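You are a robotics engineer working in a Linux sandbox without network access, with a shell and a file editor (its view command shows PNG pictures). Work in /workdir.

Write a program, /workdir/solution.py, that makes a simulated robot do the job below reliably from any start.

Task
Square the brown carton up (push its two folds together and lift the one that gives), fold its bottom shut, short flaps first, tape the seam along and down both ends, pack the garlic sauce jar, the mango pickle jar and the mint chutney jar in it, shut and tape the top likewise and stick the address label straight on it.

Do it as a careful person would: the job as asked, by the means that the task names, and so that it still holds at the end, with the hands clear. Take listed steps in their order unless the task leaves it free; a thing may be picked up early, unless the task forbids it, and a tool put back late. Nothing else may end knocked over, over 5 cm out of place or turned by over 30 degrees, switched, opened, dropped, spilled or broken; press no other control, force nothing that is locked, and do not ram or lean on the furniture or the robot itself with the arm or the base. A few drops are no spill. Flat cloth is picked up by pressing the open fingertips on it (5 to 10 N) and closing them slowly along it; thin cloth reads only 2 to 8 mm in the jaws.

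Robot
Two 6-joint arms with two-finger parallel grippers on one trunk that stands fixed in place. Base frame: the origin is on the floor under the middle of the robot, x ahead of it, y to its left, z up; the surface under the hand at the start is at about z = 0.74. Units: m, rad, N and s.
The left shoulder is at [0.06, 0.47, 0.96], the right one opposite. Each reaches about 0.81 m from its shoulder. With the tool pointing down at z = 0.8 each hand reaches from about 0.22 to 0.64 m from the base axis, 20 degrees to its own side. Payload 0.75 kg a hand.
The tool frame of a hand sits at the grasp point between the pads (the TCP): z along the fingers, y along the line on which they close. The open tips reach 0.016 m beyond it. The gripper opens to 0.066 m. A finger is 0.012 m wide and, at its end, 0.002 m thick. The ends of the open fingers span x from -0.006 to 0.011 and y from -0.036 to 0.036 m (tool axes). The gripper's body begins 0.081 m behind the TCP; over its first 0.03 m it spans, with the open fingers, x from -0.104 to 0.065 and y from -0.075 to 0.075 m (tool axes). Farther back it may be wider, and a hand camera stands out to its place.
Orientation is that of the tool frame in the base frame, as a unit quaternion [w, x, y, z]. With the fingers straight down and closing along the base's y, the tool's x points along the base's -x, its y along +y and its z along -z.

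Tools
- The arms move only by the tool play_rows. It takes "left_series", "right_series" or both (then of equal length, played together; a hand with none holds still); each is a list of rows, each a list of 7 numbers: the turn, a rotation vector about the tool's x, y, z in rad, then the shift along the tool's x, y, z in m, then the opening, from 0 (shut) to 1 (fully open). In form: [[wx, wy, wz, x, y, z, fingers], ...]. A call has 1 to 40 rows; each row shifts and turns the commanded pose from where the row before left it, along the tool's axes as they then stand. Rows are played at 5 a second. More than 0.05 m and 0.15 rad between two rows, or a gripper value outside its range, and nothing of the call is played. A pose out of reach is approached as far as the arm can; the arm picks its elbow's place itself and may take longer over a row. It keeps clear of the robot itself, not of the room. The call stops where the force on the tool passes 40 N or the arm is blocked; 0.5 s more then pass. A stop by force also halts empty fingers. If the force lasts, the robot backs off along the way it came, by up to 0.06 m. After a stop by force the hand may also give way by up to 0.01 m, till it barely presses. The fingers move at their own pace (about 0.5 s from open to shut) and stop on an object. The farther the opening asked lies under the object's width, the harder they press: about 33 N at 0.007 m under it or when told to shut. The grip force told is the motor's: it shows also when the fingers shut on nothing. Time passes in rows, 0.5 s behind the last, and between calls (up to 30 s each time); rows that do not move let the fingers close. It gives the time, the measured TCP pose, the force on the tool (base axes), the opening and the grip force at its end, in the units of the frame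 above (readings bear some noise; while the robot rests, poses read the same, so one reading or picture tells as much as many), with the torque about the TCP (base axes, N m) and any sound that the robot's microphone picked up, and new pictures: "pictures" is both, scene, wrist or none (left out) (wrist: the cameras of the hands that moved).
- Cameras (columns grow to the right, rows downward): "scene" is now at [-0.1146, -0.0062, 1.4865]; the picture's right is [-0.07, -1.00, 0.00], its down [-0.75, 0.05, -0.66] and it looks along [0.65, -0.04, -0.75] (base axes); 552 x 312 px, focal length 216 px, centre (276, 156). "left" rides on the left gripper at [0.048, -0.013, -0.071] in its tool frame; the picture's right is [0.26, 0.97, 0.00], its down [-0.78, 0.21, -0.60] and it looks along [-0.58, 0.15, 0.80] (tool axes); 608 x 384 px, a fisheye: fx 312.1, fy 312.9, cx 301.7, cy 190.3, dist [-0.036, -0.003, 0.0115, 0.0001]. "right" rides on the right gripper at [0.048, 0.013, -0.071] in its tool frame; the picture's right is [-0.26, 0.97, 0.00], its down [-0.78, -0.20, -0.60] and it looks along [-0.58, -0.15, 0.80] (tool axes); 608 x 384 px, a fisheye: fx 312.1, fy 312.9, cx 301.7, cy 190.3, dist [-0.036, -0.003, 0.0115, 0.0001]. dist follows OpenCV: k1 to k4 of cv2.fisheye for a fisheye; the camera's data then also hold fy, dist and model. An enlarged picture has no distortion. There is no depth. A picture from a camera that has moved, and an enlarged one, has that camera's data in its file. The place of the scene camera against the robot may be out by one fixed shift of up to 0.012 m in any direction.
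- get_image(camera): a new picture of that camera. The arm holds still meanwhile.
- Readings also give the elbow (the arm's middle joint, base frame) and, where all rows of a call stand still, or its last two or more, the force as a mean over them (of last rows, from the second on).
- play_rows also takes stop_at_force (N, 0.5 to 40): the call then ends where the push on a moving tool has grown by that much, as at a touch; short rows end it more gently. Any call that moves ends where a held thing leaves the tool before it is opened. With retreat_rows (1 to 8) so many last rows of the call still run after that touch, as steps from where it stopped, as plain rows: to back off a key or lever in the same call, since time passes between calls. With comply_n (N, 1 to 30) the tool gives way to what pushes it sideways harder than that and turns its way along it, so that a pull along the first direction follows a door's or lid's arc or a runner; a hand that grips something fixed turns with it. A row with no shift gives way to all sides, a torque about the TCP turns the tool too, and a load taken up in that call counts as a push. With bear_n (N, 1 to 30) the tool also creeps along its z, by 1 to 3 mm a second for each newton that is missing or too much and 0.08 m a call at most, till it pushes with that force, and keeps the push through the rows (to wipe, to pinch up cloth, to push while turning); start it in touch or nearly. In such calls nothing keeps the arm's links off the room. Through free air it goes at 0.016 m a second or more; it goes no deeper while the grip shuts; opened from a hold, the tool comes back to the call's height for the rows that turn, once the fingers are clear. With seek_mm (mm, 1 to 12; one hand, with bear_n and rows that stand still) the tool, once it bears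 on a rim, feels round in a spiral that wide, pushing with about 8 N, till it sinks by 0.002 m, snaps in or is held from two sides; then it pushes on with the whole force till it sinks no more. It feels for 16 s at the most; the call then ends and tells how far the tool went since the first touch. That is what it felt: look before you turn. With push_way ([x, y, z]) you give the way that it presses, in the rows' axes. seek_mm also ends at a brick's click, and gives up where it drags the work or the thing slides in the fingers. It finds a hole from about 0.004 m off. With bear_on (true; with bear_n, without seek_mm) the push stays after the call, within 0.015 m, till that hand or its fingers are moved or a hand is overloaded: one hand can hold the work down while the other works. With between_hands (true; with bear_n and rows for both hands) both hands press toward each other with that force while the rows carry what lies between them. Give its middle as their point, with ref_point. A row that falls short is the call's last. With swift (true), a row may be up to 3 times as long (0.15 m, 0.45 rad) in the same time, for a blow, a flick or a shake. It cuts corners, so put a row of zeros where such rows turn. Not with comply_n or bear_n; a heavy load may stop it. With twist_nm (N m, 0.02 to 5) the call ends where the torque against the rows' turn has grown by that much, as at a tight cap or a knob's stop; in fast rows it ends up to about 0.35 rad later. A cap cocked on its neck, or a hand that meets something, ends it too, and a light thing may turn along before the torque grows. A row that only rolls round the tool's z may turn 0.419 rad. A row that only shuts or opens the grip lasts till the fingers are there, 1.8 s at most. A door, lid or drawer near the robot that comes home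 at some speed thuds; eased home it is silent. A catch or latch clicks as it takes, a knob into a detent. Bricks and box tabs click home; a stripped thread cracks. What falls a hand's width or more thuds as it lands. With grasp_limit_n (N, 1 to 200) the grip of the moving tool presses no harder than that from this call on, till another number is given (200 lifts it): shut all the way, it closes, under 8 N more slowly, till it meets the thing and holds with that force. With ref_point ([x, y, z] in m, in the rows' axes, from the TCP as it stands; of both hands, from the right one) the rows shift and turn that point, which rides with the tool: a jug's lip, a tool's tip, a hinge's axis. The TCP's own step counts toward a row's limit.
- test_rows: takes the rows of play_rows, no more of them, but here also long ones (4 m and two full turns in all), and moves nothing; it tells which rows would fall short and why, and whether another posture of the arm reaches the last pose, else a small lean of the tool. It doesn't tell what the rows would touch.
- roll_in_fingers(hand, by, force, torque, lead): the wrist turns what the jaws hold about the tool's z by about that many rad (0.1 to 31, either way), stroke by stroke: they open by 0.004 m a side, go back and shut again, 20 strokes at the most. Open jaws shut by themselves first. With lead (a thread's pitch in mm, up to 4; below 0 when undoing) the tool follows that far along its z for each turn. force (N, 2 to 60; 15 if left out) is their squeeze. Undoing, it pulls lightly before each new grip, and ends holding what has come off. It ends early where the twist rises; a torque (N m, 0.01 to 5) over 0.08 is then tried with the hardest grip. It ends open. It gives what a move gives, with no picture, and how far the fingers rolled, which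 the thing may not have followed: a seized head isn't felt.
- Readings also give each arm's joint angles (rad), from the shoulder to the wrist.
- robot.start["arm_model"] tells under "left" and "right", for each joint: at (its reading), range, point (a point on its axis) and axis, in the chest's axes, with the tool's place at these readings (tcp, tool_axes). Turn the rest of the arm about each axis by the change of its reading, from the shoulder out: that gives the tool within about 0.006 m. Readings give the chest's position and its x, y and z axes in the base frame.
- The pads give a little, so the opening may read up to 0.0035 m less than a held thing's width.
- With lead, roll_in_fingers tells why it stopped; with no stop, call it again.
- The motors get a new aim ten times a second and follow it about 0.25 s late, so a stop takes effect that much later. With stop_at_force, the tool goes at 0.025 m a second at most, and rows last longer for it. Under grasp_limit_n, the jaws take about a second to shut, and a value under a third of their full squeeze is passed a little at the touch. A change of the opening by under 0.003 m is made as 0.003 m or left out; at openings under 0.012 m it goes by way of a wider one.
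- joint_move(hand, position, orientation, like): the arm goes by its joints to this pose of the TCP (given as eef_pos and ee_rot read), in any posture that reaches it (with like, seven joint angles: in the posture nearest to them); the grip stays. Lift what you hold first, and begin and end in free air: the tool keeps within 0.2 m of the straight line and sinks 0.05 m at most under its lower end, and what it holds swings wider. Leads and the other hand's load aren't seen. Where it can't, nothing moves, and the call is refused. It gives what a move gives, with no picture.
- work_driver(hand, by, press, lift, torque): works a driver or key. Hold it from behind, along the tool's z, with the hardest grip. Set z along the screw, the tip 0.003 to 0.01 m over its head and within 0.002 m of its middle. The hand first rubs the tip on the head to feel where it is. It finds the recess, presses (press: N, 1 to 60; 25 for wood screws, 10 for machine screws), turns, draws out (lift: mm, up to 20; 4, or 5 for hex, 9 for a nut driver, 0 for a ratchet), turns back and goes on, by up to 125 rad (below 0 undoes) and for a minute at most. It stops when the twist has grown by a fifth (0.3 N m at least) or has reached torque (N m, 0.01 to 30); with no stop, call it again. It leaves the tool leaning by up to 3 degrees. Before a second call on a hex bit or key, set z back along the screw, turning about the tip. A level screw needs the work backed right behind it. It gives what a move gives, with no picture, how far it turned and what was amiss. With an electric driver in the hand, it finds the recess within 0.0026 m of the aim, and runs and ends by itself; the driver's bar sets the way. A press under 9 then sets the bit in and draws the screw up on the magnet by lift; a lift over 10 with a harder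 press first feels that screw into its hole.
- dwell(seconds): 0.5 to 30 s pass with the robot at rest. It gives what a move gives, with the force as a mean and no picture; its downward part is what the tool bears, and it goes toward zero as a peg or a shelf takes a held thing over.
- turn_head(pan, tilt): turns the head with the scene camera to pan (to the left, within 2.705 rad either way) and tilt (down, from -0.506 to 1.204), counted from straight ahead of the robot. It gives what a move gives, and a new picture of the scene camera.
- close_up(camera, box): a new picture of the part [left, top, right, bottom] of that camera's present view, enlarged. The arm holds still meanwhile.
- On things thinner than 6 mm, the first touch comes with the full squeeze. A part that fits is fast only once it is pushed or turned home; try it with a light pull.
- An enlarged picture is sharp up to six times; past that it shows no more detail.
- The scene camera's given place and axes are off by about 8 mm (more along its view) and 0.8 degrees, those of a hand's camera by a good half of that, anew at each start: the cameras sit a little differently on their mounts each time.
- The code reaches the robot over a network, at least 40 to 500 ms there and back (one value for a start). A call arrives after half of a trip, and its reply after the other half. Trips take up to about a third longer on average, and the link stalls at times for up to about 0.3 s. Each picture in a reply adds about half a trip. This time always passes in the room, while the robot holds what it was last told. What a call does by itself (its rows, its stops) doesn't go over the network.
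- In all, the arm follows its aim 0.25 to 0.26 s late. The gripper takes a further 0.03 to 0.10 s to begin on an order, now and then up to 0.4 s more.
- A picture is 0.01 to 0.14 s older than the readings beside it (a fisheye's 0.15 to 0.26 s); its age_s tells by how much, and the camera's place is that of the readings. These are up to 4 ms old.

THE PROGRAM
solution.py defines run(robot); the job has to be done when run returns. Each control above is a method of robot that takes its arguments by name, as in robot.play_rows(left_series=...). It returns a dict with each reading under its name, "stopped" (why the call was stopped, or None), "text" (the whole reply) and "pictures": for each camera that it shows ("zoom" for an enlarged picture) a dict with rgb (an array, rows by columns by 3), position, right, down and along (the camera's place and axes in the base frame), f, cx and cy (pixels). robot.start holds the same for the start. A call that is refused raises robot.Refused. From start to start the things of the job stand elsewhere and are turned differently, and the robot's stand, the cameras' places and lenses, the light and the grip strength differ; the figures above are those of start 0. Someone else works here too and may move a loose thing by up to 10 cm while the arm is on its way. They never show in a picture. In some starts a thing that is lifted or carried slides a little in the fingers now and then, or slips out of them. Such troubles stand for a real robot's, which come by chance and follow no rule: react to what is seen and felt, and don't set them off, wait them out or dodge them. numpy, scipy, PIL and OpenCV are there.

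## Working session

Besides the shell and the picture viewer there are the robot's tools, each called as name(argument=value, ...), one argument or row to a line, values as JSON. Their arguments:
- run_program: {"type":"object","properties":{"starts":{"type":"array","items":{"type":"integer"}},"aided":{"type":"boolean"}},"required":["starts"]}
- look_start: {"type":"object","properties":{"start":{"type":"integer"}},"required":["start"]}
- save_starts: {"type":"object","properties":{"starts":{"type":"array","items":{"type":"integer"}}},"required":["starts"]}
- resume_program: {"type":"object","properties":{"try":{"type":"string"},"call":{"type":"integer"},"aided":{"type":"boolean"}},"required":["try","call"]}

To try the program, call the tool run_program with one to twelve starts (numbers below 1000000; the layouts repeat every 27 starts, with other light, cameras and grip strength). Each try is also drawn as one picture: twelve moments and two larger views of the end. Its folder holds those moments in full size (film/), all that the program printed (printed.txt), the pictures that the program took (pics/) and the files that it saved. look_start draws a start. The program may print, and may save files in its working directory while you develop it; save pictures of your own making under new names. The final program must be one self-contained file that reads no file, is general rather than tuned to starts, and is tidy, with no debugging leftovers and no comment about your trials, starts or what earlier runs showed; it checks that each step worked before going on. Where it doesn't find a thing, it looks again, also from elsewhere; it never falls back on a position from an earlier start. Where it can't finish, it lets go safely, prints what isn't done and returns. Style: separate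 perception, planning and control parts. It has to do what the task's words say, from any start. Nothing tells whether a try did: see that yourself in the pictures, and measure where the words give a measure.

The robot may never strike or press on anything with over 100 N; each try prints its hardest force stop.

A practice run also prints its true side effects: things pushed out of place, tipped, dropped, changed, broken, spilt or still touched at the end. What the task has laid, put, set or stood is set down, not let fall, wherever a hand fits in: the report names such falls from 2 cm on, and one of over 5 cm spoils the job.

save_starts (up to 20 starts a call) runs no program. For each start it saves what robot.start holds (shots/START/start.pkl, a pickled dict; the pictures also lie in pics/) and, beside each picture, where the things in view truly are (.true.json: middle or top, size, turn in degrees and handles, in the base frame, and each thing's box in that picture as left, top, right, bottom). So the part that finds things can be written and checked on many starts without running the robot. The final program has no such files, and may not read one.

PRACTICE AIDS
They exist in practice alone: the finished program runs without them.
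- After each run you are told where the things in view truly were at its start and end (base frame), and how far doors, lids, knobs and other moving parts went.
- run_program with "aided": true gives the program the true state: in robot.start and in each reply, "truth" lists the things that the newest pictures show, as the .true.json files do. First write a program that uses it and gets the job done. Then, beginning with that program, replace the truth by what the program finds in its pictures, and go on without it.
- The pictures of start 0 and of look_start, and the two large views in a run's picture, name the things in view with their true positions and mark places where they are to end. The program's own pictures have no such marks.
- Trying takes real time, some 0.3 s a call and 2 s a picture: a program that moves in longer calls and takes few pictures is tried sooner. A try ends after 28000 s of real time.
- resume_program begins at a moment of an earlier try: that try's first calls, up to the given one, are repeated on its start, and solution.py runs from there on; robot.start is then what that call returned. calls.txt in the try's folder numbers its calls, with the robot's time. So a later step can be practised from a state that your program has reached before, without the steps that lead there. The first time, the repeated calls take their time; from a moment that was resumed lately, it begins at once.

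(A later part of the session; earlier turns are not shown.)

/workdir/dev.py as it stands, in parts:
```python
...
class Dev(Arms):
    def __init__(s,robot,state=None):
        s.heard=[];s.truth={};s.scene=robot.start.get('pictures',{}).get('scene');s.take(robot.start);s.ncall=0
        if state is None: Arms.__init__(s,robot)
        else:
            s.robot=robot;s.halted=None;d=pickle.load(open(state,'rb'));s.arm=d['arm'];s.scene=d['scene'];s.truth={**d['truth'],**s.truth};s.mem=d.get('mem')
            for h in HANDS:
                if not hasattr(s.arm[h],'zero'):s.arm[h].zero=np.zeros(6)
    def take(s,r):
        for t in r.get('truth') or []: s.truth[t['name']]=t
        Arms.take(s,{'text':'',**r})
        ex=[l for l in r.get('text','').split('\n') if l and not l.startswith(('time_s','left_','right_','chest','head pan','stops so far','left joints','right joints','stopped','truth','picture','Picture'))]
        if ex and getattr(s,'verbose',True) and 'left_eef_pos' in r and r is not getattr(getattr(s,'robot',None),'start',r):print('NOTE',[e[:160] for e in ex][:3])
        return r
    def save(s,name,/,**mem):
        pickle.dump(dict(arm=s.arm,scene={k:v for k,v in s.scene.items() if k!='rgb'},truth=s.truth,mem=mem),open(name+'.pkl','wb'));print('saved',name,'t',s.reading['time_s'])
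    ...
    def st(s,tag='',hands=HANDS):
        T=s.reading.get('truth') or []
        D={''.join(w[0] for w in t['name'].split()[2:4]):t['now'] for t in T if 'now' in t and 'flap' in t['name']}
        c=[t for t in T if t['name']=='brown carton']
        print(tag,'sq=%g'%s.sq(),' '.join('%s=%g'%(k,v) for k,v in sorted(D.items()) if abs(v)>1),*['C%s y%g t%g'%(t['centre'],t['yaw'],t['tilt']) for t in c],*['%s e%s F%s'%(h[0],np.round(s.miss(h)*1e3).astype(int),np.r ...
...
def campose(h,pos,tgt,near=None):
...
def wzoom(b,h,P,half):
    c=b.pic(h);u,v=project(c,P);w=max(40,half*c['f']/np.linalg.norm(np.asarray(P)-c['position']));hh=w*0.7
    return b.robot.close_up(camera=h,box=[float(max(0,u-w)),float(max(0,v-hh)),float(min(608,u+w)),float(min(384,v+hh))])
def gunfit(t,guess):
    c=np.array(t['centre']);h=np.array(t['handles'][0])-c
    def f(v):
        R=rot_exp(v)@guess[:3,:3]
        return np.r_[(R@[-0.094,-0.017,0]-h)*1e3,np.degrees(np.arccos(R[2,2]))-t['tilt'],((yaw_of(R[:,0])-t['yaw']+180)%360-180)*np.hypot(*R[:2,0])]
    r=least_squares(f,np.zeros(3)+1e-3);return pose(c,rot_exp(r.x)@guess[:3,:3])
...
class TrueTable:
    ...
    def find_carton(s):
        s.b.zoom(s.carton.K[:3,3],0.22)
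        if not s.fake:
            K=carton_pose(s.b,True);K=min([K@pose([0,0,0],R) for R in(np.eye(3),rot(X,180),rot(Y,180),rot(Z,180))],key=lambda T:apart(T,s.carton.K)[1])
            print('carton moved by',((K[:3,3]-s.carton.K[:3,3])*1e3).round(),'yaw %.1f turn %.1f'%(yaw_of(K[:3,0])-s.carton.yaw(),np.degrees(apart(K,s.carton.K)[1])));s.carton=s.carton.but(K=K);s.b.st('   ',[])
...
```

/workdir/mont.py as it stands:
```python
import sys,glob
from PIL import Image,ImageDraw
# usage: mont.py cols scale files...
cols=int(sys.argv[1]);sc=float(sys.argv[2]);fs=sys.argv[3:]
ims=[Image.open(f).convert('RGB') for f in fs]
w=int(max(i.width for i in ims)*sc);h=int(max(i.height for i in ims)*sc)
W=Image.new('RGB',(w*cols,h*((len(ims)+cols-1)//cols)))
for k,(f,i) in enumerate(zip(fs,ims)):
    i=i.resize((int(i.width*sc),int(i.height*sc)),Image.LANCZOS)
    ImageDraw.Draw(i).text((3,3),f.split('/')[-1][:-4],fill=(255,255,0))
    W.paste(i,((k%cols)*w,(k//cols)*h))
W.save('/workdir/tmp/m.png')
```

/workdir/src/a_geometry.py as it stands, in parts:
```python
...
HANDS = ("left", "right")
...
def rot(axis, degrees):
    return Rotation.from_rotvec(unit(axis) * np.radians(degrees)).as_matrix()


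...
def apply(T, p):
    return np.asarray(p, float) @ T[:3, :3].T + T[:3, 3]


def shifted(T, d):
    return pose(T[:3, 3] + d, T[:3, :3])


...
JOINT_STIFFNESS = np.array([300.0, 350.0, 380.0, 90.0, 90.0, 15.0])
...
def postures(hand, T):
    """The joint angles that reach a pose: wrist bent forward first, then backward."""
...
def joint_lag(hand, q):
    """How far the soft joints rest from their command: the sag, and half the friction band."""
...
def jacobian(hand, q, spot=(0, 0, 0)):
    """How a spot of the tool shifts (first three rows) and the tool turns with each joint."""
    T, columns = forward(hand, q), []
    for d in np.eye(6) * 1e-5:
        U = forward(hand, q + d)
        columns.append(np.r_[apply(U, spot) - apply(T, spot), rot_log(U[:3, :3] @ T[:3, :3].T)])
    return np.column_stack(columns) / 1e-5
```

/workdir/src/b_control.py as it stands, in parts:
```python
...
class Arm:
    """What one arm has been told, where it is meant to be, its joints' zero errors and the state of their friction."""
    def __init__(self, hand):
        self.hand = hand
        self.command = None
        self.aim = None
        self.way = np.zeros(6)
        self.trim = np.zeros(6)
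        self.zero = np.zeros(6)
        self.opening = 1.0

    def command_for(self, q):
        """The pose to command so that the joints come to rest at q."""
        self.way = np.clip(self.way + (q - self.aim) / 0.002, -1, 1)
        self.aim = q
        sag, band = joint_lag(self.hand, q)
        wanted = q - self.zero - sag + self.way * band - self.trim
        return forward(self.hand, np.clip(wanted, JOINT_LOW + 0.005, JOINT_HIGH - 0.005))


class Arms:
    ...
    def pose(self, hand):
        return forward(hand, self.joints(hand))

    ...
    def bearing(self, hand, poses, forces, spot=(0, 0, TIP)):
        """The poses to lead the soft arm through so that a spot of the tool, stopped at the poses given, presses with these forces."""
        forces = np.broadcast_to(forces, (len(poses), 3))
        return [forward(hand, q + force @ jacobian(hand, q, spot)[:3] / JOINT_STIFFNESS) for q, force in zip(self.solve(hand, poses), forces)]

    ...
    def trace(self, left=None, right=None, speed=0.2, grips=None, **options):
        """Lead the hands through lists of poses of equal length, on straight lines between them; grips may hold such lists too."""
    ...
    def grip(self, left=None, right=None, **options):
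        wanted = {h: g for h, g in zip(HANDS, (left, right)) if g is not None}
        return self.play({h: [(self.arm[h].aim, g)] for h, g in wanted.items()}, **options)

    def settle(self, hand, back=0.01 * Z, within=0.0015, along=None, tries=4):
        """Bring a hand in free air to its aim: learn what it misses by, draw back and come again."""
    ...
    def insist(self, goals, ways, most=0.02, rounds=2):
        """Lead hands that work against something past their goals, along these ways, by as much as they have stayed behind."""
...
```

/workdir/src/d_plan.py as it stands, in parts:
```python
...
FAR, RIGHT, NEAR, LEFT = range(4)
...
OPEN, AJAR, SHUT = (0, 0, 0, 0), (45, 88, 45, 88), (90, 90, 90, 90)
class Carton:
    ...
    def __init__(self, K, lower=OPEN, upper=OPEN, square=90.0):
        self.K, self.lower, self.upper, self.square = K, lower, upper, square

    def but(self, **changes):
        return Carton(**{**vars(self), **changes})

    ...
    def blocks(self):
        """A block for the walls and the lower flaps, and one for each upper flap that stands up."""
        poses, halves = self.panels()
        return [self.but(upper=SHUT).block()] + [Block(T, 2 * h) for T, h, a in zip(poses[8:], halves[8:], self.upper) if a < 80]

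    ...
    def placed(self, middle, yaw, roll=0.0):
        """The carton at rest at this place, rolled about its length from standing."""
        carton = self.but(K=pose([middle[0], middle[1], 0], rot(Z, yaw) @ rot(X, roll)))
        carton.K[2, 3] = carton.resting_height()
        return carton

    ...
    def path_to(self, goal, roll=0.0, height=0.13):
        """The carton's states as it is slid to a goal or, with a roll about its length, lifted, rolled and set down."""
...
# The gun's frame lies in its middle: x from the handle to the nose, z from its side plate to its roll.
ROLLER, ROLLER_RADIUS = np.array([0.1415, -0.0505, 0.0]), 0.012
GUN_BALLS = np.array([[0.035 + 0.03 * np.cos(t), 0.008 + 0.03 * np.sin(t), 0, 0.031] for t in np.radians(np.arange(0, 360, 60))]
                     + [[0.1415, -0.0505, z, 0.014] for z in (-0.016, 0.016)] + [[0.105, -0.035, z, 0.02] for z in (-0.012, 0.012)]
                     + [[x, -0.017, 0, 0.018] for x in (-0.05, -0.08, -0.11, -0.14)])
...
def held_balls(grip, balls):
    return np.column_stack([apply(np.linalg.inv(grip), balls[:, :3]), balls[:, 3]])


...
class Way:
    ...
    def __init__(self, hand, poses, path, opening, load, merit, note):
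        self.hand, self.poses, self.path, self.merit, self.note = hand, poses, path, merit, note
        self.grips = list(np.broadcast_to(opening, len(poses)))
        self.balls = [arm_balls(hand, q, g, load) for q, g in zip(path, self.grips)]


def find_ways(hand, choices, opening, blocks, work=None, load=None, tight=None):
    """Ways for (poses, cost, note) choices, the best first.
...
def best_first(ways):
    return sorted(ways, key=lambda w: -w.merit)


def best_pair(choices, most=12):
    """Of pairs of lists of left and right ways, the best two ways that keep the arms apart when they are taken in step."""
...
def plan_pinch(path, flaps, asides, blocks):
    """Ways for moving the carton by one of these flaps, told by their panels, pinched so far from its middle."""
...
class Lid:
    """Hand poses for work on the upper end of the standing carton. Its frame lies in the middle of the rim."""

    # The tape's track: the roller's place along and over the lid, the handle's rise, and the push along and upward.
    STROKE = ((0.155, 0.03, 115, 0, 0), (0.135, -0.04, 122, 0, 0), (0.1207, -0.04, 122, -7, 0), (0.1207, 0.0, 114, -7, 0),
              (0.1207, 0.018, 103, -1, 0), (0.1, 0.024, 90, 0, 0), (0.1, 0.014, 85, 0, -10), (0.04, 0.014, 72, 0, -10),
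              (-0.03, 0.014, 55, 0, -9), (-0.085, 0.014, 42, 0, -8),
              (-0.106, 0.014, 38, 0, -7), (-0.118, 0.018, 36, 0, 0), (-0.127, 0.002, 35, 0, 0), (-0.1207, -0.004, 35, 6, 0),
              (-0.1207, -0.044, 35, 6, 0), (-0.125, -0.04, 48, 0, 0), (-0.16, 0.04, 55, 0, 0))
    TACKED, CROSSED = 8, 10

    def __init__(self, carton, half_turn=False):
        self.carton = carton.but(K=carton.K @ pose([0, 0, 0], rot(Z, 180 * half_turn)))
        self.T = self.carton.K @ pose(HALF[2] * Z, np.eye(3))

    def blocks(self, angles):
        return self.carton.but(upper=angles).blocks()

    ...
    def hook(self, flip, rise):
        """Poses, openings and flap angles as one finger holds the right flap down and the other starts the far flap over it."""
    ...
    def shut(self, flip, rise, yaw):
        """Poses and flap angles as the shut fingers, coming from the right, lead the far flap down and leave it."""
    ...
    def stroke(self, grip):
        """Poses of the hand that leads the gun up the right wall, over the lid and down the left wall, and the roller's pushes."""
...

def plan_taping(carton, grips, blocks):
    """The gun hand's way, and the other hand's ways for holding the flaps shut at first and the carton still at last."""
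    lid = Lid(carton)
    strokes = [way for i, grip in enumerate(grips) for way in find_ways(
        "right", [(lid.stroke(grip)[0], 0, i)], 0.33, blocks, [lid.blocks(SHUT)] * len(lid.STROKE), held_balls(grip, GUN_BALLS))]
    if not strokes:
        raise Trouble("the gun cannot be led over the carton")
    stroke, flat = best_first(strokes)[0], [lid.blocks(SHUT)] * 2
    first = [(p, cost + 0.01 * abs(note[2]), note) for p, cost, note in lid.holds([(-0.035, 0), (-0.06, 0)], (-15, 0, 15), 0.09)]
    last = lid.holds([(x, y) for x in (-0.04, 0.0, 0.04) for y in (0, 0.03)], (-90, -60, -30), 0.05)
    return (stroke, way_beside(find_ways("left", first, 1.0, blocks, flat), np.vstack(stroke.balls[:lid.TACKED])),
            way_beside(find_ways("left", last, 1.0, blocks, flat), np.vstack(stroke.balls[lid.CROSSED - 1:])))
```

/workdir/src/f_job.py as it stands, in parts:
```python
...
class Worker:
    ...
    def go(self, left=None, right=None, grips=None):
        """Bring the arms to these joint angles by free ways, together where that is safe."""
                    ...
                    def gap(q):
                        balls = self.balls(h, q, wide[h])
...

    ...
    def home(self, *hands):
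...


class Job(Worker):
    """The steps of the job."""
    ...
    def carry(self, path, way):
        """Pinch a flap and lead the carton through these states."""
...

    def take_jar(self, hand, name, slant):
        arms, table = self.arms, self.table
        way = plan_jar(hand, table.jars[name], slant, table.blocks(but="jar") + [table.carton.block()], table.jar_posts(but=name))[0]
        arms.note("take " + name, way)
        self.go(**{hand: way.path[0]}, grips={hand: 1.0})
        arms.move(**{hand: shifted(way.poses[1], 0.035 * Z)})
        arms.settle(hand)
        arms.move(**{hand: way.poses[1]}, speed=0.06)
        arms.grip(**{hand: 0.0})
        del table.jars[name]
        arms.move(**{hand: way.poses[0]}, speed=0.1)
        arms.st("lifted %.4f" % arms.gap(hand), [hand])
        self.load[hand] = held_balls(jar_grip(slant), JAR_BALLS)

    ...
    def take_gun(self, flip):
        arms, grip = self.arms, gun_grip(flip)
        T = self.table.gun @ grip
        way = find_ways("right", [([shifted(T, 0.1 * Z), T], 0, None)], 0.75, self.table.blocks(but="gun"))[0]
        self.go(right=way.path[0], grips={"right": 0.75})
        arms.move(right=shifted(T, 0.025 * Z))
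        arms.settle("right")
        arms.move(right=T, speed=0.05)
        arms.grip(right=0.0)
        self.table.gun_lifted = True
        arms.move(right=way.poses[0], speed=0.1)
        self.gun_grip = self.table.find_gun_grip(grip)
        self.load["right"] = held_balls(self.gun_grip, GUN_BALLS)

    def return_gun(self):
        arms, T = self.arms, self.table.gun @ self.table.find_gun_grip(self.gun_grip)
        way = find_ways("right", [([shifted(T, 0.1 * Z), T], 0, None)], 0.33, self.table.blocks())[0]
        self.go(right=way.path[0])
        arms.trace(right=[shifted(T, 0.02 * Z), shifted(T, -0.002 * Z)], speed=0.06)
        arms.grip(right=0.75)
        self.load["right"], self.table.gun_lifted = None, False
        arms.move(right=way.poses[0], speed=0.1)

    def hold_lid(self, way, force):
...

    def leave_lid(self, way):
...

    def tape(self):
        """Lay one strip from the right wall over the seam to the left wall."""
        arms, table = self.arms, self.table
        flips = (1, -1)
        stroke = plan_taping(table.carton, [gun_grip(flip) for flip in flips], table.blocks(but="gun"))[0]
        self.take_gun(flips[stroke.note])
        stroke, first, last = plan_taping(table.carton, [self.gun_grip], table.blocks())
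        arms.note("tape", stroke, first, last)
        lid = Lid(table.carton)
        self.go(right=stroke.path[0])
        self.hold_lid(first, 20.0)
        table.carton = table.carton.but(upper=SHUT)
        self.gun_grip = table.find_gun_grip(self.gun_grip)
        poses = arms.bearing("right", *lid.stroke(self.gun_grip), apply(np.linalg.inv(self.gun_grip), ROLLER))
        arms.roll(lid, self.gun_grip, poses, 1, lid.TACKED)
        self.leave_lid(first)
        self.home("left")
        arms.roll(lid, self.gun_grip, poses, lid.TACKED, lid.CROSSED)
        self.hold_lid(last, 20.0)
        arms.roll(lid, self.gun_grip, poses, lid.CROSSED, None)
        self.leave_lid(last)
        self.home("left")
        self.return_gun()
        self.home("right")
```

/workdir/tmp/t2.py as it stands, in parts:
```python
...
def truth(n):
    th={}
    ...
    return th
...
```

```bash
cd /workdir
python3 - <<'E'
s=open('src/d_plan.py').read()
s=s.replace('''def plan_taping(''','''def plan_shorts(carton, blocks):
    """Ways for folding both short flaps down and leaving them."""
    lid, angles = Lid(carton), (0, 15, 30, 45, 60, 75, 90, 102, 75, 55)
    work = [lid.blocks((0, a, 0, a)) for a in (0, *angles, 55)]
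    ways = []
    for hand, side in zip(HANDS, (LEFT, RIGHT)):
        strokes = [lid.fold(side, angles, flip) for flip in (1, -1)]
        ways.append(find_ways(hand, [(poses + [shifted(poses[-1], 0.08 * Z)], 0, None) for poses in strokes], 0.8, blocks, work))
    return best_pair([ways])


def plan_hooks(carton, blocks):
    """Ways for starting both long flaps over the short ones."""
    ways = []
    for hand in HANDS:
        lid, found = Lid(carton, hand == "left"), []
        for flip, rise in itertools.product((1, -1), (33, 38, 43)):
            poses, grips, angles = lid.hook(flip, rise)
            work = [lid.blocks((a, 60 if i < 2 else 90, a, 90)) for i, a in enumerate(angles)]
            found += find_ways(hand, [(poses, 0.01 * rise, (flip, rise))], grips, blocks, work)
        ways.append(best_first(found))
    return best_pair([ways])


def plan_longs(carton, blocks):
    """Ways for folding both long flaps down and leaving them."""
    ways = []
    for hand in HANDS:
        lid, found = Lid(carton, hand == "left"), []
        for note in itertools.product((1, -1), (35, 45), (0, 15, 30)):
            poses, angles = lid.shut(*note)
            found += find_ways(hand, [(poses, 0.005 * abs(note[2] - 20), note)], 0.0, blocks, [lid.blocks((a, 90, a, 90)) for a in angles])
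        ways.append(best_first(found))
    return best_pair([ways])


def plan_taping(''')
open('src/d_plan.py','w').write(s)
s=open('src/f_job.py').read()
s=s.replace('''    def take_jar(self''','''    def start(self, *ways):
        """Bring the hands to where these ways begin."""
        self.go(**{way.hand: way.path[0] for way in ways}, grips={way.hand: way.grips[0] for way in ways})
        for way in ways:
            self.arms.settle(way.hand)

    def lead(self, ways, first, last=None, speed=0.06):
        """Lead the hands through a stretch of their ways."""
        return self.arms.trace(**{way.hand: way.poses[first:last] for way in ways}, speed=speed,
                               grips={way.hand: way.grips[first:last] for way in ways})

    def fold(self):
        arms, table = self.arms, self.table
        ways = plan_shorts(table.carton, table.blocks())
        arms.note("shorts", *ways)
        self.start(*ways)
        self.lead(ways, 1)
        table.carton = table.carton.but(upper=(0, 60, 0, 60))
        table.find_carton()
        ways = plan_hooks(table.carton, table.blocks())
        arms.note("hooks", *ways)
        self.start(*ways)
        for i in range(1, 6):
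            self.lead(ways, i, i + 1, 0.05)
            arms.st(i)
        across = table.carton.K[:3, 1]
        print(arms.insist({way.hand: way.poses[5] for way in ways}, {"left": across, "right": -across}))
        arms.st("insist")
        self.lead(ways, 6, speed=0.05)
        table.carton = table.carton.but(upper=(20, 80, 20, 80))
        table.find_carton()
        ways = plan_longs(table.carton, table.blocks())
        arms.note("longs", *ways)
        self.start(*ways)
        self.lead(ways, 1, -1, 0.05)
        arms.st("down")
        self.lead(ways, -1)
        table.carton = table.carton.but(upper=AJAR)
        self.home()
        table.find_carton()

    def shift(self, middle, yaw):
        carton = self.table.carton
        path = carton.path_to(carton.placed(middle, yaw))
        flaps, asides = ((8 + NEAR, 8 + FAR), (0.0, 0.04, 0.08))
        self.carry(path, plan_pinch(path, flaps, asides, self.table.blocks())[0])

    def take_jar(self''')
open('src/f_job.py','w').write(s)
E
cat > solution.py <<'E'
import sys
sys.path.insert(0,'/workdir')
from dev import *
def run(robot):
    b=Dev(robot,'/workdir/runs/072_start0/packed.pkl');tab=TrueTable(b,b.mem['carton']);j=Job(b,tab);tab.jars={}
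    j.shift((0.38,-0.06),-88)
    j.fold()
    b.save('folded',carton=tab.carton)
    j.shift((0.40,-0.14),-40)
    b.save('shifted',carton=tab.carton)
E
time python3 fake.py 0 runs/072_start0/packed.pkl | cut -c1-100; tail -1 runs/072_start0/calls.txt
```

```text
carry [((10, 0, 1, 0.0), 1.0)]
pinched 0.0000 sq=87.6 bb=90.1 bt=1.2 fb=90.1 lb=89.8 rb=89.8 C[0.478, -0.158, 0.792] y-75 t90 l e[0
down sq=87.6 bb=90.1 bt=1.2 fb=90.1 lb=89.8 rb=89.8 C[0.478, -0.158, 0.792] y-75 t90 l e[0 0 0] F[0 
shorts [(None, 0.49), (None, 0.49)]
hooks [((1, 33), 0.09), ((1, 33), 0.09)]
1 sq=87.6 bb=90.1 bt=1.2 fb=90.1 lb=89.8 rb=89.8 C[0.478, -0.158, 0.792] y-75 t90 l e[0 0 0] F[0 0 0
2 sq=87.6 bb=90.1 bt=1.2 fb=90.1 lb=89.8 rb=89.8 C[0.478, -0.158, 0.792] y-75 t90 l e[0 0 0] F[0 0 0
3 sq=87.6 bb=90.1 bt=1.2 fb=90.1 lb=89.8 rb=89.8 C[0.478, -0.158, 0.792] y-75 t90 l e[ 0  0 -1] F[0 
4 sq=87.6 bb=90.1 bt=1.2 fb=90.1 lb=89.8 rb=89.8 C[0.478, -0.158, 0.792] y-75 t90 l e[0 0 0] F[0 0 0
5 sq=87.6 bb=90.1 bt=1.2 fb=90.1 lb=89.8 rb=89.8 C[0.478, -0.158, 0.792] y-75 t90 l e[0 0 0] F[0 0 0
{'left': 1.316907636701348e-05, 'right': 0.0}
insist sq=87.6 bb=90.1 bt=1.2 fb=90.1 lb=89.8 rb=89.8 C[0.478, -0.158, 0.792] y-75 t90 l e[0 0 0] F[
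longs [((1, 35, 0), 0.9), ((1, 35, 15), 0.97)]
down sq=87.6 bb=90.1 bt=1.2 fb=90.1 lb=89.8 rb=89.8 C[0.478, -0.158, 0.792] y-75 t90 l e[0 0 0] F[0 
saved folded t 53.4
carry [((10, 60, -1, 0.08), 0.74)]
pinched 0.0000 sq=87.6 bb=90.1 bt=1.2 fb=90.1 lb=89.8 rb=89.8 C[0.478, -0.158, 0.792] y-75 t90 l e[0
down sq=87.6 bb=90.1 bt=1.2 fb=90.1 lb=89.8 rb=89.8 C[0.478, -0.158, 0.792] y-75 t90 l e[0 0 0] F[0 
saved shifted t 73.5
dry run ok: t=74 calls=34
322 598.7 s close_up
real	0m2.426s
user	0m2.192s
sys	0m0.189s
```

resume_program(
  try="072_start0",
  call=322,
  aided=true,
)

```text
start 0: the program ran to its end; ended at 719 s after 59 calls; force stops 0; side effects: none; picture: runs/073_start0/film.png
truly, at the start (base frame, m): brown carton middle [0.442, -0.068, 0.742], turned -69.0 degrees; garlic sauce jar middle [0.42, 0.348, 0.782], turned -90.0 degrees; brown carton inside top [0.401, -0.085, 0.813], turned -69.0 degrees; mango pickle jar middle [0.42, 0.268, 0.782], turned -90.0 degrees; mint chutney jar middle [0.42, 0.188, 0.782], turned -90.0 degrees; address label middle [0.56, 0.224, 0.815], turned -101.0 degrees; brown carton left bottom flap middle [0.353, -0.066, 0.748], turned to 0.0 degrees (shut 90.0, open 0.0); brown carton front bottom flap middle [0.362, -0.1, 0.742], turned to 0.0 degrees (shut 90.0, open 0.0); brown carton left wall middle [0.429, -0.036, 0.748], turned to 2.0 degrees (shut 90.0, open 0.0); brown carton left top flap middle [0.506, -0.006, 0.748], turned to 0.0 degrees (shut 90.0, open 0.0); brown carton front top flap middle [0.523, -0.037, 0.742], turned to 0.0 degrees (shut 90.0, open 0.0); brown carton back bottom flap middle [0.413, -0.23, 0.751], turned to 0.0 degrees (shut 90.0, open 0.0); brown carton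 back wall middle [0.493, -0.199, 0.751], turned to 178.0 degrees (shut 90.0, open 0.0); preserves board middle [0.42, 0.268, 0.744], turned -90.0 degrees; brown carton back top flap middle [0.574, -0.167, 0.751], turned to 0.0 degrees (shut 90.0, open 0.0); label feeder middle [0.592, 0.217, 0.777], turned -101.0 degrees
truly, at the end (base frame, m): brown carton middle [0.439, -0.086, 0.792], turned -43.0 degrees; garlic sauce jar middle [0.379, -0.078, 0.78], turned -18.0 degrees; brown carton inside top [0.39, -0.139, 0.748], turned -43.0 degrees; mango pickle jar middle [0.454, -0.147, 0.78], turned -49.0 degrees; mint chutney jar middle [0.37, -0.169, 0.776], turned 153.0 degrees; address label middle [0.56, 0.224, 0.815], turned -101.0 degrees; striped tea towel middle [0.016, 0.63, 0.987], its own corners [[0.157, 0.637, 0.862], [-0.118, 0.643, 0.861], [-0.118, 0.621, 0.87], [0.156, 0.625, 0.869]], 6% lying open; brown carton back top flap middle [0.362, -0.177, 0.869], turned to 44.1 degrees (shut 90.0, open 0.0); brown carton back wall middle [0.345, -0.195, 0.792], turned to 92.3 degrees (shut 90.0, open 0.0); brown carton right top flap middle [0.444, -0.19, 0.84], turned to 88.3 degrees (shut 90.0, open 0.0); preserves board middle [0.42, 0.268, 0.744], turned -90.0 degrees; red tape gun middle [0.486, -0.479, 0.769], turned 13.0 degrees; brown carton right wall middle [0.471, -0.213, 0.792], turned to 87.7 degrees (shut 90.0, open 0.0); brown carton left top flap middle [0.34, -0.091, 0.84], turned to 88.2 degrees (shut 90.0, open 0.0); brown carton front top flap middle [0.422, -0.104, 0.869], turned to 42.8 degrees (shut 90.0, open 0.0); brown carton back bottom flap middle [0.37, -0.169, 0.742], turned to 90.0 degrees (shut 90.0, open 0.0)
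truly, parts that move: brown carton left bottom flap turns from 90 (shut) to 0 (open) degrees: 0 at the start, 0 to 89.9 on the way, 89.7 at the end; brown carton front bottom flap turns from 90 (shut) to 0 (open) degrees: 0 at the start, 0 to 90.2 on the way, 90 at the end; brown carton left wall turns from 90 (shut) to 0 (open) degrees: 2 at the start, 2 to 87.7 on the way, 87.7 at the end; brown carton left top flap turns from 90 (shut) to 0 (open) degrees: 0 at the start, 0 to 94.4 on the way, 88.2 at the end; brown carton front top flap turns from 90 (shut) to 0 (open) degrees: 0 at the start, -0.2 to 87.9 on the way, 42.8 at the end; brown carton back bottom flap turns from 90 (shut) to 0 (open) degrees: 0 at the start, 0 to 90.2 on the way, 90 at the end; brown carton back wall turns from 90 (shut) to 0 (open) degrees: 178 at the start, 92.3 to 178 on the way, 92.3 at the end; brown carton back top flap turns from 90 (shut) to 0 (open) degrees: 0 at the start, -0.5 to 90 on the way, 44.1 at the end
carry [((10, 0, 1, 0.0), 1.0)]
pinched 0.0024 sq=87.6 bb=90.1 lb=89.8 rb=89.8 C[0.478, -0.158, 0.792] y-75 t90 l e[-5  2  0] F[ 1 -1  1] r e[ 1  1 -1] F[2 6 9]
down sq=87.6 bb=90.1 lb=89.8 rb=89.8 C[0.45, -0.059, 0.792] y-89 t90 l e[-4  2  0] F[2 0 0] r e[0 0 0] F[ 3  4 10]
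carton moved by [-2. -3. -2.] yaw -1.0 turn 1.0
    sq=87.6  C[0.45, -0.059, 0.792] y-89 t90
shorts [(None, 0.49), (None, 0.49)]
carton moved by [1. 0. 2.] yaw -0.2 turn 0.3
    sq=87.6 bb=90 lb=89.7 lt=46.4 rb=89.7 rt=45.3 C[0.45, -0.059, 0.792] y-89 t90
hooks [((1, 33), 0.09), ((-1, 33), 0.09)]
1 sq=87.6 bb=90 lb=89.7 lt=55.2 rb=89.7 rt=56.8 C[0.45, -0.059, 0.792] y-89 t90 l e[ 0 -2  3] F[ 2 -3  6] r e[2 1 1] F[5 1 7]
2 sq=87.6 fb=90.1 lb=89.7 lt=90.7 rb=89.7 rt=104.5 C[0.45, -0.059, 0.792] y-89 t90 l e[ 0 -4  9] F[ 2 -5  7] r e[3 1 6] F[ 4 -1 10]
3 sq=87.6 bb=90 bt=9.6 ft=6.8 lb=89.7 lt=94.4 rb=89.7 rt=99.7 C[0.451, -0.059, 0.792] y-89 t90 l e[-2 -3  6] F[-8  9  3] r e[4 2 8] F[17  6 -1]
4 sq=87.6 bb=90 bt=15.8 ft=12.8 lb=89.7 lt=93.4 rb=89.7 rt=98.1 C[0.45, -0.065, 0.792] y-90 t90 l e[-11  -7   9] F[-16   9  11] r e[13 -2 11] F[22  7 -4]
5 sq=87.6 bb=90 bt=34.3 ft=30.5 lb=89.7 lt=94.1 rb=89.7 rt=95.1 C[0.448, -0.076, 0.792] y-97 t90 l e[-18 -11  11] F[-19   5  12] r e[16 -4 13] F[17  3 -2]
{'left': 0.01345214855957556, 'right': 0.016711587668282325}
insist sq=87.6 bb=90 bt=49 ft=38.3 lb=89.7 lt=94.2 rb=89.7 rt=97.2 C[0.445, -0.088, 0.792] y-108 t90 l e[-8 -8 11] F[ 4 -6  0] r e[17 -5 12] F[19  2  0]
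carton moved by [-3. -5. -0.] yaw -19.2 turn 19.2
    sq=87.6 bt=19 fb=90 ft=14.5 lb=89.7 lt=86.9 rb=89.7 rt=87.4 C[0.444, -0.088, 0.792] y-108 t90
longs [((1, 35, 15), 0.97), ((1, 35, 15), 0.97)]
down sq=87.7 bb=90 bt=90 fb=90 ft=87.9 lb=89.7 lt=89.7 rt=89.7 C[0.444, -0.089, 0.792] y-109 t90 l e[ 3 -2  7] F[ 0 -2  8] r e[ 5  3 10] F[5 4 9]
carton moved by [ 0. -0. -0.] yaw -0.3 turn 0.9
    sq=87.7 bt=44.2 ft=42.8 rt=88.3 C[0.444, -0.089, 0.792] y-109 t90
saved folded t 689.5
carry [((8, -60, 1, 0.08), 0.74)]
pinched 0.0024 sq=87.7 bb=90 bt=44.2 fb=90 ft=44.8 lb=89.7 lt=88.3 rb=89.7 rt=88.3 C[0.444, -0.089, 0.792] y-109 t90 l e[ 0 -1  0] F[-13   8   5] r e[-3 -1 -2] F[4 2 1]
down sq=87.7 bb=90 bt=44.1 fb=90 ft=44.7 lb=89.7 lt=88.3 rb=89.7 rt=88.3 C[0.439, -0.086, 0.792] y-43 t90 l e[0 1 0] F[-4 17  4] r e[-3 -1 -2] F[3 1 1]
carton moved by [-8. -1. -1.] yaw -2.8 turn 2.9
    sq=87.7 bb=90 bt=44.1 ft=42.8 lt=88.2 rt=88.3 C[0.439, -0.086, 0.792] y-43 t90
saved shifted t 718.5
```

```bash
cd /workdir
for r in 064 065 066 067; do echo "=== $r"; [ $r != 064 ] && cat runs/${r}_start0/solution.py; cut -c1-190 runs/${r}_start0/printed.txt | grep -v NOTE | tail -32; done; tail -1 runs/073_start0/calls.txt
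```

```text
=== 064
slide [((70, 70, 1), 1.0), ((25, 25, -1), 0.8)]
carton moved by [-8. -9. -1.] 0.4
    sq=87.6 bb=46.7 fb=44.5 lb=88.3 rb=88.4 C[0.352, -0.171, 0.861] y-42 t90
saved slid t 233.3
H [-0.0349 -0.015  -0.0076] [ 0.5705 -0.0147 -0.8212] [-0.0113 -0.9999  0.0101] beta 34.8
tape [(0, 0.94), ((-0.06, 0, 0, 40, -1), 0.8), ((0.0, 0.03, -60, 50, 1), 0.06)]
H [-0.0355 -0.0193 -0.01  ] [ 0.5696  0.0099 -0.8218] [ 0.002  -0.9999 -0.0107] beta 34.7
1 read [138.   0. -43.] true [139.   2. -43.] beta 35.0 t6 -0.10 0.0219 [] [0.351, -0.169] -41.0
2 read [117.  -2. -42.] true [118.  -1. -42.] beta 35.0 t6 -0.55 0.0219 ['rip'] [0.351, -0.168] -41.0
3 read [116.  -2.  -3.] true [118.  -1.  -3.] beta 35.1 t6 -0.44 0.0219 ['rip'] [0.351, -0.168] -41.0
4 read [117.   2.  15.] true [120.   4.  14.] beta 35.0 t6 0.13 0.0219 [] [0.351, -0.168] -41.0
5 read [98.  3. 22.] true [99.  5. 22.] beta 35.2 t6 0.14 0.0219 [] [0.351, -0.168] -41.0
6 read [99. -0. 14.] true [102.   2.  13.] beta 35.1 t6 0.20 0.0219 ['rip'] [0.351, -0.167] -41.0
7 read [38. -1. 14.] true [38.  0. 14.] beta 35.4 t6 -0.08 0.0219 ['rip', 'rip'] [0.351, -0.167] -41.0
8 read [-34.   2.  14.] true [-34.   1.  14.] beta 34.9 t6 -0.49 0.0219 ['rip', 'rip'] [0.35, -0.168] -41.0
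9 read [-93.   2.  12.] true [-92.   0.  14.] beta 34.6 t6 -0.57 0.0219 ['rip', 'rip'] [0.35, -0.168] -41.0
10 read [-124.   -1.    0.] true [-125.   -3.   -2.] beta 34.4 t6 0.10 0.0216 ['rip'] [0.35, -0.168] -41.0
11 read [-126.    2.   11.] true [-127.   -0.   10.] beta 34.6 t6 0.30 0.0219 [] [0.35, -0.168] -41.0
12 read [-134.   -1.   -3.] true [-133.   -3.   -3.] beta 34.7 t6 0.22 0.0219 [] [0.35, -0.168] -41.0
13 read [-121.   -0.   -3.] true [-125.   -2.   -6.] beta 34.7 t6 0.65 0.0219 ['rip'] [0.35, -0.168] -41.0
14 read [-126.   11.  -11.] true [-124.   -3.   -8.] beta 30.2 t6 -0.39 0.0221 [] [0.35, -0.168] -41.0
15 read [-134.   10.  -17.] true [-121.   -4.   -5.] beta 30.4 t6 -0.55 0.023 [] [0.353, -0.172] -40.0
16 read [-168.    0.   35.] true [-172.   -3.   33.] beta 34.6 t6 0.13 0.0219 [] [0.353, -0.172] -40.0
H [-0.0345 -0.0137 -0.0124] [ 0.5722  0.0213 -0.8198] [ 0.0142 -0.9998 -0.016 ] beta 34.9
carton moved by [ 0. -0. -1.] 1.0
    sq=87.2 bb=90.3 fb=90.3 ft=1.3 lb=90 rb=90 C[0.353, -0.172, 0.861] y-40 t90
saved taped t 357.8
=== 065
import sys
sys.path.insert(0,'/workdir')
from dev import *
def run(robot):
    b=Dev(robot,'/workdir/runs/064_start0/taped.pkl');tab=TrueTable(b,b.mem['carton']);j=Job(b,tab)
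    G=pose([0.488,-0.487,0.769],rot(Z,18));P=apply(G,[0.135,-0.04,0])
    for d in ([-0.01,0,0.16],[-0.02,0.1,0.12]):
        T=campose('right',P+d,P);j.go(right=postures('right',T)[0],grips={'right':1});wzoom(b,'right',P,0.06);print(b.truth['red tape gun'])
{'name': 'red tape gun', 'centre': [0.488, -0.487, 0.769], 'size': [0.307, 0.125, 0.058], 'yaw': 18.0, 'tilt': 0, 'foot_top_z': [0.74, 0.798], 'handles': [[0.405, -0.533, 0.769]]}
{'name': 'red tape gun', 'centre': [0.488, -0.487, 0.769], 'size': [0.307, 0.125, 0.058], 'yaw': 18.0, 'tilt': 0, 'foot_top_z': [0.74, 0.798], 'handles': [[0.405, -0.533, 0.769]]}
=== 066
import sys
sys.path.insert(0,'/workdir')
from dev import *
def run(robot):
    r=robot.get_image(camera='left');robot.get_image(camera='right')
    s=robot.get_image(camera='scene');c=s['pictures']['scene']
    u,v=project(c,[0.31,-0.02,0.95]);robot.close_up(camera='scene',box=[float(u-50),float(v-35),float(u+50),float(v+35)])
    pickle.dump({k:v for k,v in robot.dwell(seconds=0.5).items() if k!='pictures'},open('r.pkl','wb'))
=== 067
import sys
sys.path.insert(0,'/workdir')
from dev import *
def run(robot):
    b=Dev(robot,'/workdir/runs/064_start0/slid.pkl');tab=TrueTable(b,b.mem['carton']);j=Job(b,tab)
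    class Stop(Exception):pass
    def roll(lid,H,poses,i0,i1):
        if i1 is None:
            b.save('cross',H=H,carton=tab.carton);raise Stop
        b.trace(right=poses[i0:i1],speed=0.05)
    b.roll=roll
    try:j.tape()
    except Stop:pass
    H=j.gun_grip;lid=Lid(tab.carton);spot=apply(np.linalg.inv(H),ROLLER)
    def at(x,z,psi,fx=0,fz=0):
        T=lid.T@put(ROLLER,[x,0,z],rot(Y,psi)@np.column_stack([X,Z,-Y]))@H
        b.heard=[];b.verbose=False;b.trace(right=b.bearing('right',[T],lid.T[:3,:3]@[fx,0,fz],spot),speed=0.04)
        G=np.linalg.inv(lid.T)@b.pose('right')@np.linalg.inv(H);line='%s read %s'%((x,z,psi,fx),(apply(G,ROLLER)*1e3).round())
        if not tab.fake:
            G=gunfit(b.truth['red tape gun'],b.pose('right')@np.linalg.inv(H));Hn=np.linalg.inv(G)@b.pose('right');line+=' true %s beta %.1f'%((apply(np.linalg.inv(lid.T)@G,ROLLER)*1e3).round(),np.degrees(np.arctan2(Hn[0,2],-Hn[2,2])))
        c=b.truth['brown carton'];print(line,'t6 %.2f'%(b.reading['right_torque']@b.pose('right')[:3,2]),b.gap('right'),b.heard,c['centre'][:2],c['yaw'])
    at(-0.1,0.014,38,0,-6);at(-0.11,0.024,36);at(-0.135,0.015,35);at(-0.135,-0.03,35)
    at(-0.123,-0.03,35,6);at(-0.123,-0.045,35,6);at(-0.123,-0.03,35,6);at(-0.123,-0.015,35,6);at(-0.123,-0.005,35,6);at(-0.123,-0.015,35,6);at(-0.123,-0.03,35,6)
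    b.zoom(lid.T[:3,3],0.2)
    at(-0.135,-0.015,20);at(-0.123,-0.005,20,6);at(-0.123,-0.02,20,6);at(-0.123,-0.04,20,6)
    at(-0.14,-0.04,30);at(-0.18,0.06,50);b.zoom(lid.T[:3,3],0.2)
H [-0.0363 -0.0143 -0.0091] [ 0.5814  0.0405 -0.8126] [-0.0056 -0.9985 -0.0538] beta 35.6
tape [(0, 0.94), ((-0.06, 0, 0, 50, 1), 0.75), ((0.0, 0.03, -60, 50, 1), 0.06)]
H [-0.0361 -0.0193 -0.0106] [ 0.5968 -0.0009 -0.8024] [-0.0014 -1.      0.0001] beta 36.6
saved cross t 305.8
(-0.1, 0.014, 38, 0) read [-103.   -1.    8.] true [-96.  -2.  14.] beta 37.0 t6 -0.45 0.0224 ['rip'] [0.352, -0.171] -42.0
(-0.11, 0.024, 36, 0) read [-117.   -3.   14.] true [-118.   -4.   11.] beta 37.2 t6 0.27 0.0219 [] [0.352, -0.171] -42.0
(-0.135, 0.015, 35, 0) read [-141.   -4.    8.] true [-141.   -6.    6.] beta 37.2 t6 0.21 0.0219 [] [0.352, -0.171] -42.0
(-0.135, -0.03, 35, 0) read [-144.   -4.  -38.] true [-145.   -6.  -41.] beta 36.9 t6 0.24 0.0219 [] [0.352, -0.171] -42.0
(-0.123, -0.03, 35, 6) read [-121.   -3.  -34.] true [-124.   -4.  -38.] beta 37.2 t6 0.51 0.0219 ['rip'] [0.352, -0.171] -42.0
(-0.123, -0.045, 35, 6) read [-121.   -3.  -47.] true [-123.   -5.  -51.] beta 37.2 t6 0.40 0.0219 [] [0.352, -0.171] -42.0
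(-0.123, -0.03, 35, 6) read [-120.   -5.  -39.] true [-123.   -6.  -42.] beta 37.3 t6 0.57 0.0219 [] [0.352, -0.171] -42.0
(-0.123, -0.015, 35, 6) read [-120.   -6.  -24.] true [-122.   -8.  -28.] beta 37.1 t6 0.60 0.0219 [] [0.352, -0.171] -42.0
(-0.123, -0.005, 35, 6) read [-121.   -5.  -12.] true [-123.   -6.  -16.] beta 37.2 t6 0.44 0.0219 [] [0.352, -0.171] -42.0
(-0.123, -0.015, 35, 6) read [-120.   -5.  -17.] true [-123.   -6.  -22.] beta 37.5 t6 0.44 0.0219 [] [0.352, -0.171] -42.0
(-0.123, -0.03, 35, 6) read [-120.   -6.  -32.] true [-122.   -6.  -36.] beta 37.3 t6 0.45 0.0219 [] [0.352, -0.171] -42.0
(-0.135, -0.015, 20, 0) read [-140.   -3.  -26.] true [-142.   -4.  -32.] beta 37.6 t6 0.28 0.0219 [] [0.352, -0.171] -42.0
(-0.123, -0.005, 20, 6) read [-119.   -5.  -13.] true [-121.   -5.  -17.] beta 37.5 t6 0.47 0.0219 [] [0.352, -0.171] -42.0
(-0.123, -0.02, 20, 6) read [-120.   -4.  -24.] true [-121.   -5.  -30.] beta 37.4 t6 0.30 0.0219 [] [0.352, -0.171] -42.0
(-0.123, -0.04, 20, 6) read [-120.   -4.  -43.] true [-121.   -5.  -48.] beta 37.5 t6 0.35 0.0219 [] [0.352, -0.171] -42.0
(-0.14, -0.04, 30, 0) read [-145.   -2.  -48.] true [-147.   -4.  -52.] beta 37.2 t6 0.13 0.0219 [] [0.352, -0.171] -42.0
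(-0.18, 0.06, 50, 0) read [-187.   -4.   52.] true [-191.   -6.   48.] beta 37.3 t6 0.19 0.0219 ['snap'] [0.352, -0.171] -42.0
381 718.6 s close_up
```

```bash
cd /workdir && ls runs/068_start0/pics/*zoom*.png && python3 mont.py 3 0.7 $(ls runs/068_start0/pics/*zoom*.png | tail -3)
```

```text
runs/068_start0/pics/229_zoom.png
runs/068_start0/pics/235_zoom.png
runs/068_start0/pics/243_zoom.png
runs/068_start0/pics/246_zoom.png
runs/068_start0/pics/249_zoom.png
```

View /workdir/tmp/m.png

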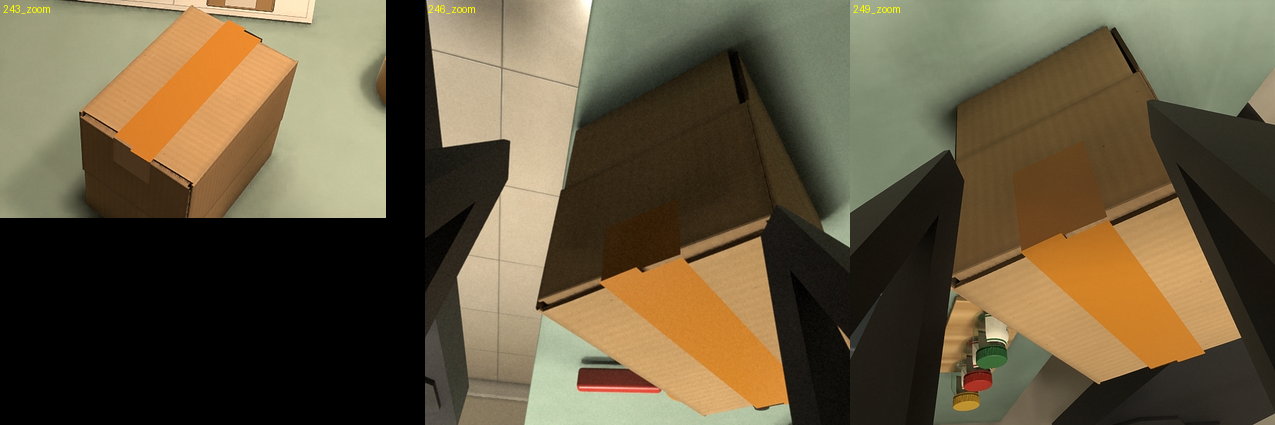

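```bash
cd /workdir && python3 - <<'E'
s=open('src/b_control.py').read()
s=s.replace('''        self.opening = 1.0

    def command_for''','''        self.opening = 1.0
        self.burden = None

    def command_for''')
s=s.replace('''        sag, band = joint_lag(self.hand, q)
        wanted''','''        sag, band = joint_lag(self.hand, q)
        if self.burden:
            weight, spot = self.burden
            sag -= weight * jacobian(self.hand, q, spot)[2] / JOINT_STIFFNESS
        wanted''')
open('src/b_control.py','w').write(s)
s=open('src/d_plan.py').read()
a=s.index("    STROKE = (");b=s.index("    def __init__(self, carton, half_turn")
s=s[:a]+'''    STROKE = ((0.155, 0.03, 115, 0, 0), (0.135, -0.049, 122, 0, 0),
              (0.1207, -0.049, 122, -7, 0),
              (0.1207, 0.0, 114, -7, 0), (0.1207, 0.018, 103, -1, 0), (0.1, 0.024, 90, 0, 0), (0.1, 0.014, 85, 0, -10), (0.04, 0.014, 72, 0, -10),
              (-0.03, 0.014, 55, 0, -9), (-0.085, 0.014, 42, 0, -8),
              (-0.101, 0.014, 36, 0, -8), (-0.112, 0.022, 32, 0, 0), (-0.131, 0.012, 28, 0, 0), (-0.131, -0.009, 28, 0, 0),
              (-0.1207, -0.009, 28, 7, 0), (-0.127, -0.011, 28, 0, 0), (-0.127, -0.024, 28, 0, 0), (-0.1207, -0.026, 28, 7, 0),
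              (-0.1207, -0.052, 28, 7, 0),
              (-0.135, -0.047, 34, 0, 0), (-0.17, 0.05, 50, 0, 0))
    FIRST, TACKED, CROSSED, OVER, LAST = 2, 8, 10, 14, 18

'''+s[b:]
s=s.replace("ROLLER, ROLLER_RADIUS = np.array([0.1415, -0.0505, 0.0]), 0.012","ROLLER, GUN_WEIGHT = np.array([0.1415, -0.0505, 0.0]), 4.5")
open('src/d_plan.py','w').write(s)
s=open('src/f_job.py').read()
s=s.replace('''        self.load["right"] = held_balls(self.gun_grip, GUN_BALLS)
''','''        self.load["right"] = held_balls(self.gun_grip, GUN_BALLS)
        arms.arm["right"].burden = (GUN_WEIGHT, apply(np.linalg.inv(self.gun_grip), [0.02, 0, 0]))
''')
s=s.replace('''        arms.grip(right=0.75)
        self.load["right"], self.table.gun_lifted = None, False''','''        arms.arm["right"].burden = None
        arms.grip(right=0.75)
        self.load["right"], self.table.gun_lifted = None, False''')
a=s.index("        poses = arms.bearing(\"right\", *lid.stroke")
s=s[:a]+'''        poses, pushes = lid.stroke(self.gun_grip)
        roller, outward = apply(np.linalg.inv(self.gun_grip), ROLLER), lid.T[:3, 0]

        def roll(first, last, harder=1.0):
            arms.heard = []
            arms.trace(right=arms.bearing("right", poses[first:last], np.array(pushes[first:last]) * harder, roller), speed=0.05)
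            arms.gun_note(first, lid, self.gun_grip)
            return "rip" in arms.heard

        roll(1, lid.FIRST)
        arms.settle("right", 0.01 * outward)
        any(roll(lid.FIRST, lid.FIRST + 1, harder) for harder in (1.0, 1.4, 1.8))
        roll(lid.FIRST + 1, lid.TACKED)
        self.leave_lid(first)
        self.home("left")
        roll(lid.TACKED, lid.CROSSED)
        self.hold_lid(last, 20.0)
        roll(lid.CROSSED, lid.OVER)
        arms.settle("right", 0.008 * Z)
        roll(lid.OVER, lid.OVER + 1)
        roll(lid.OVER + 1, lid.LAST)
        any(roll(lid.LAST, lid.LAST + 1, harder) for harder in (1.0, 1.4, 1.8))
        roll(lid.LAST + 1, None)
        self.leave_lid(last)
        self.home("left")
        self.return_gun()
        self.home("right")
        table.find_carton()
'''
open('src/f_job.py','w').write(s)
s=open('dev.py').read()
s=s.replace("            for h in HANDS:\n                if not hasattr(s.arm[h],'zero'):s.arm[h].zero=np.zeros(6)","            for h in HANDS:s.arm[h].__dict__={**Arm(h).__dict__,**s.arm[h].__dict__}")
s+='''
def _gun_note(b,i,lid,H):
    G=np.linalg.inv(lid.T)@b.pose('right')@np.linalg.inv(H);line='%d read %s'%(i,(apply(G,ROLLER)*1e3).round())
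    if any(t['name']=='red tape gun' for t in b.reading['truth']) and type(b.robot).__name__!='Fake':
        G=gunfit(b.truth['red tape gun'],b.pose('right')@np.linalg.inv(H));Hn=np.linalg.inv(G)@b.pose('right');line+=' true %s beta %.1f'%((apply(np.linalg.inv(lid.T)@G,ROLLER)*1e3).round(),np.degrees(np.arctan2(Hn[0,2],-Hn[2,2])))
    c=b.truth['brown carton'];print(line,'t6 %.2f'%(b.reading['right_torque']@b.pose('right')[:3,2]),b.gap('right'),b.heard,c['centre'][:2],c['yaw'])
Dev.gun_note=_gun_note
def tails(b,j,tab):
    K=tab.carton.K
    for h,s in(('left',-1),('right',1)):
        P=apply(K,[s*0.109,0,0.02]);T=campose(h,P+K[:3,:3]@[s*0.15,0.1*(s<0)-0.06*(s>0),0.16],P)
        j.go(**{h:postures(h,T)[0]});wzoom(b,h,P,0.1)
    j.home()
'''
s=s.replace("if ex and getattr(s,'verbose',True)","ex=[e for e in ex if not e.startswith('heard')]\n        if ex and getattr(s,'verbose',True)")
open('dev.py','w').write(s)
E
cat > solution.py <<'E'
import sys
sys.path.insert(0,'/workdir')
from dev import *
def run(robot):
    b=Dev(robot,'/workdir/runs/073_start0/shifted.pkl');tab=TrueTable(b,b.mem['carton']);j=Job(b,tab);tab.jars={}
    tab.gun=pose([0.486,-0.479,0.767],rot(Z,13))
    j.tape()
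    tails(b,j,tab)
    b.save('sealed',carton=tab.carton)
E
time python3 fake.py 0 runs/073_start0/shifted.pkl | cut -c1-120
```

```text
Traceback (most recent call last):
  File "/workdir/fake.py", line 52, in <module>
    runpy.run_path('/workdir/solution.py')['run'](f);print('dry run ok: t=%.0f calls=%d'%(f.t,f.calls))
    ~~~~~~~~~~~~~~~~~~~~~~~~~~~~~~~~~~~~~~~~~~~~~^^^
  File "/workdir/solution.py", line 7, in run
    j.tape()
    ~~~~~~^^
  File "/workdir/src/f_job.py", line 219, in tape
    stroke = plan_taping(table.carton, [gun_grip(flip) for flip in flips], table.blocks(but="gun"))[0]
             ~~~~~~~~~~~^^^^^^^^^^^^^^^^^^^^^^^^^^^^^^^^^^^^^^^^^^^^^^^^^^^^^^^^^^^^^^^^^^^^^^^^^^^
  File "/workdir/src/d_plan.py", line 397, in plan_taping
    raise Trouble("the gun cannot be led over the carton")
a_geometry.Trouble: the gun cannot be led over the carton

real	0m0.897s
user	0m0.737s
sys	0m0.157s
```

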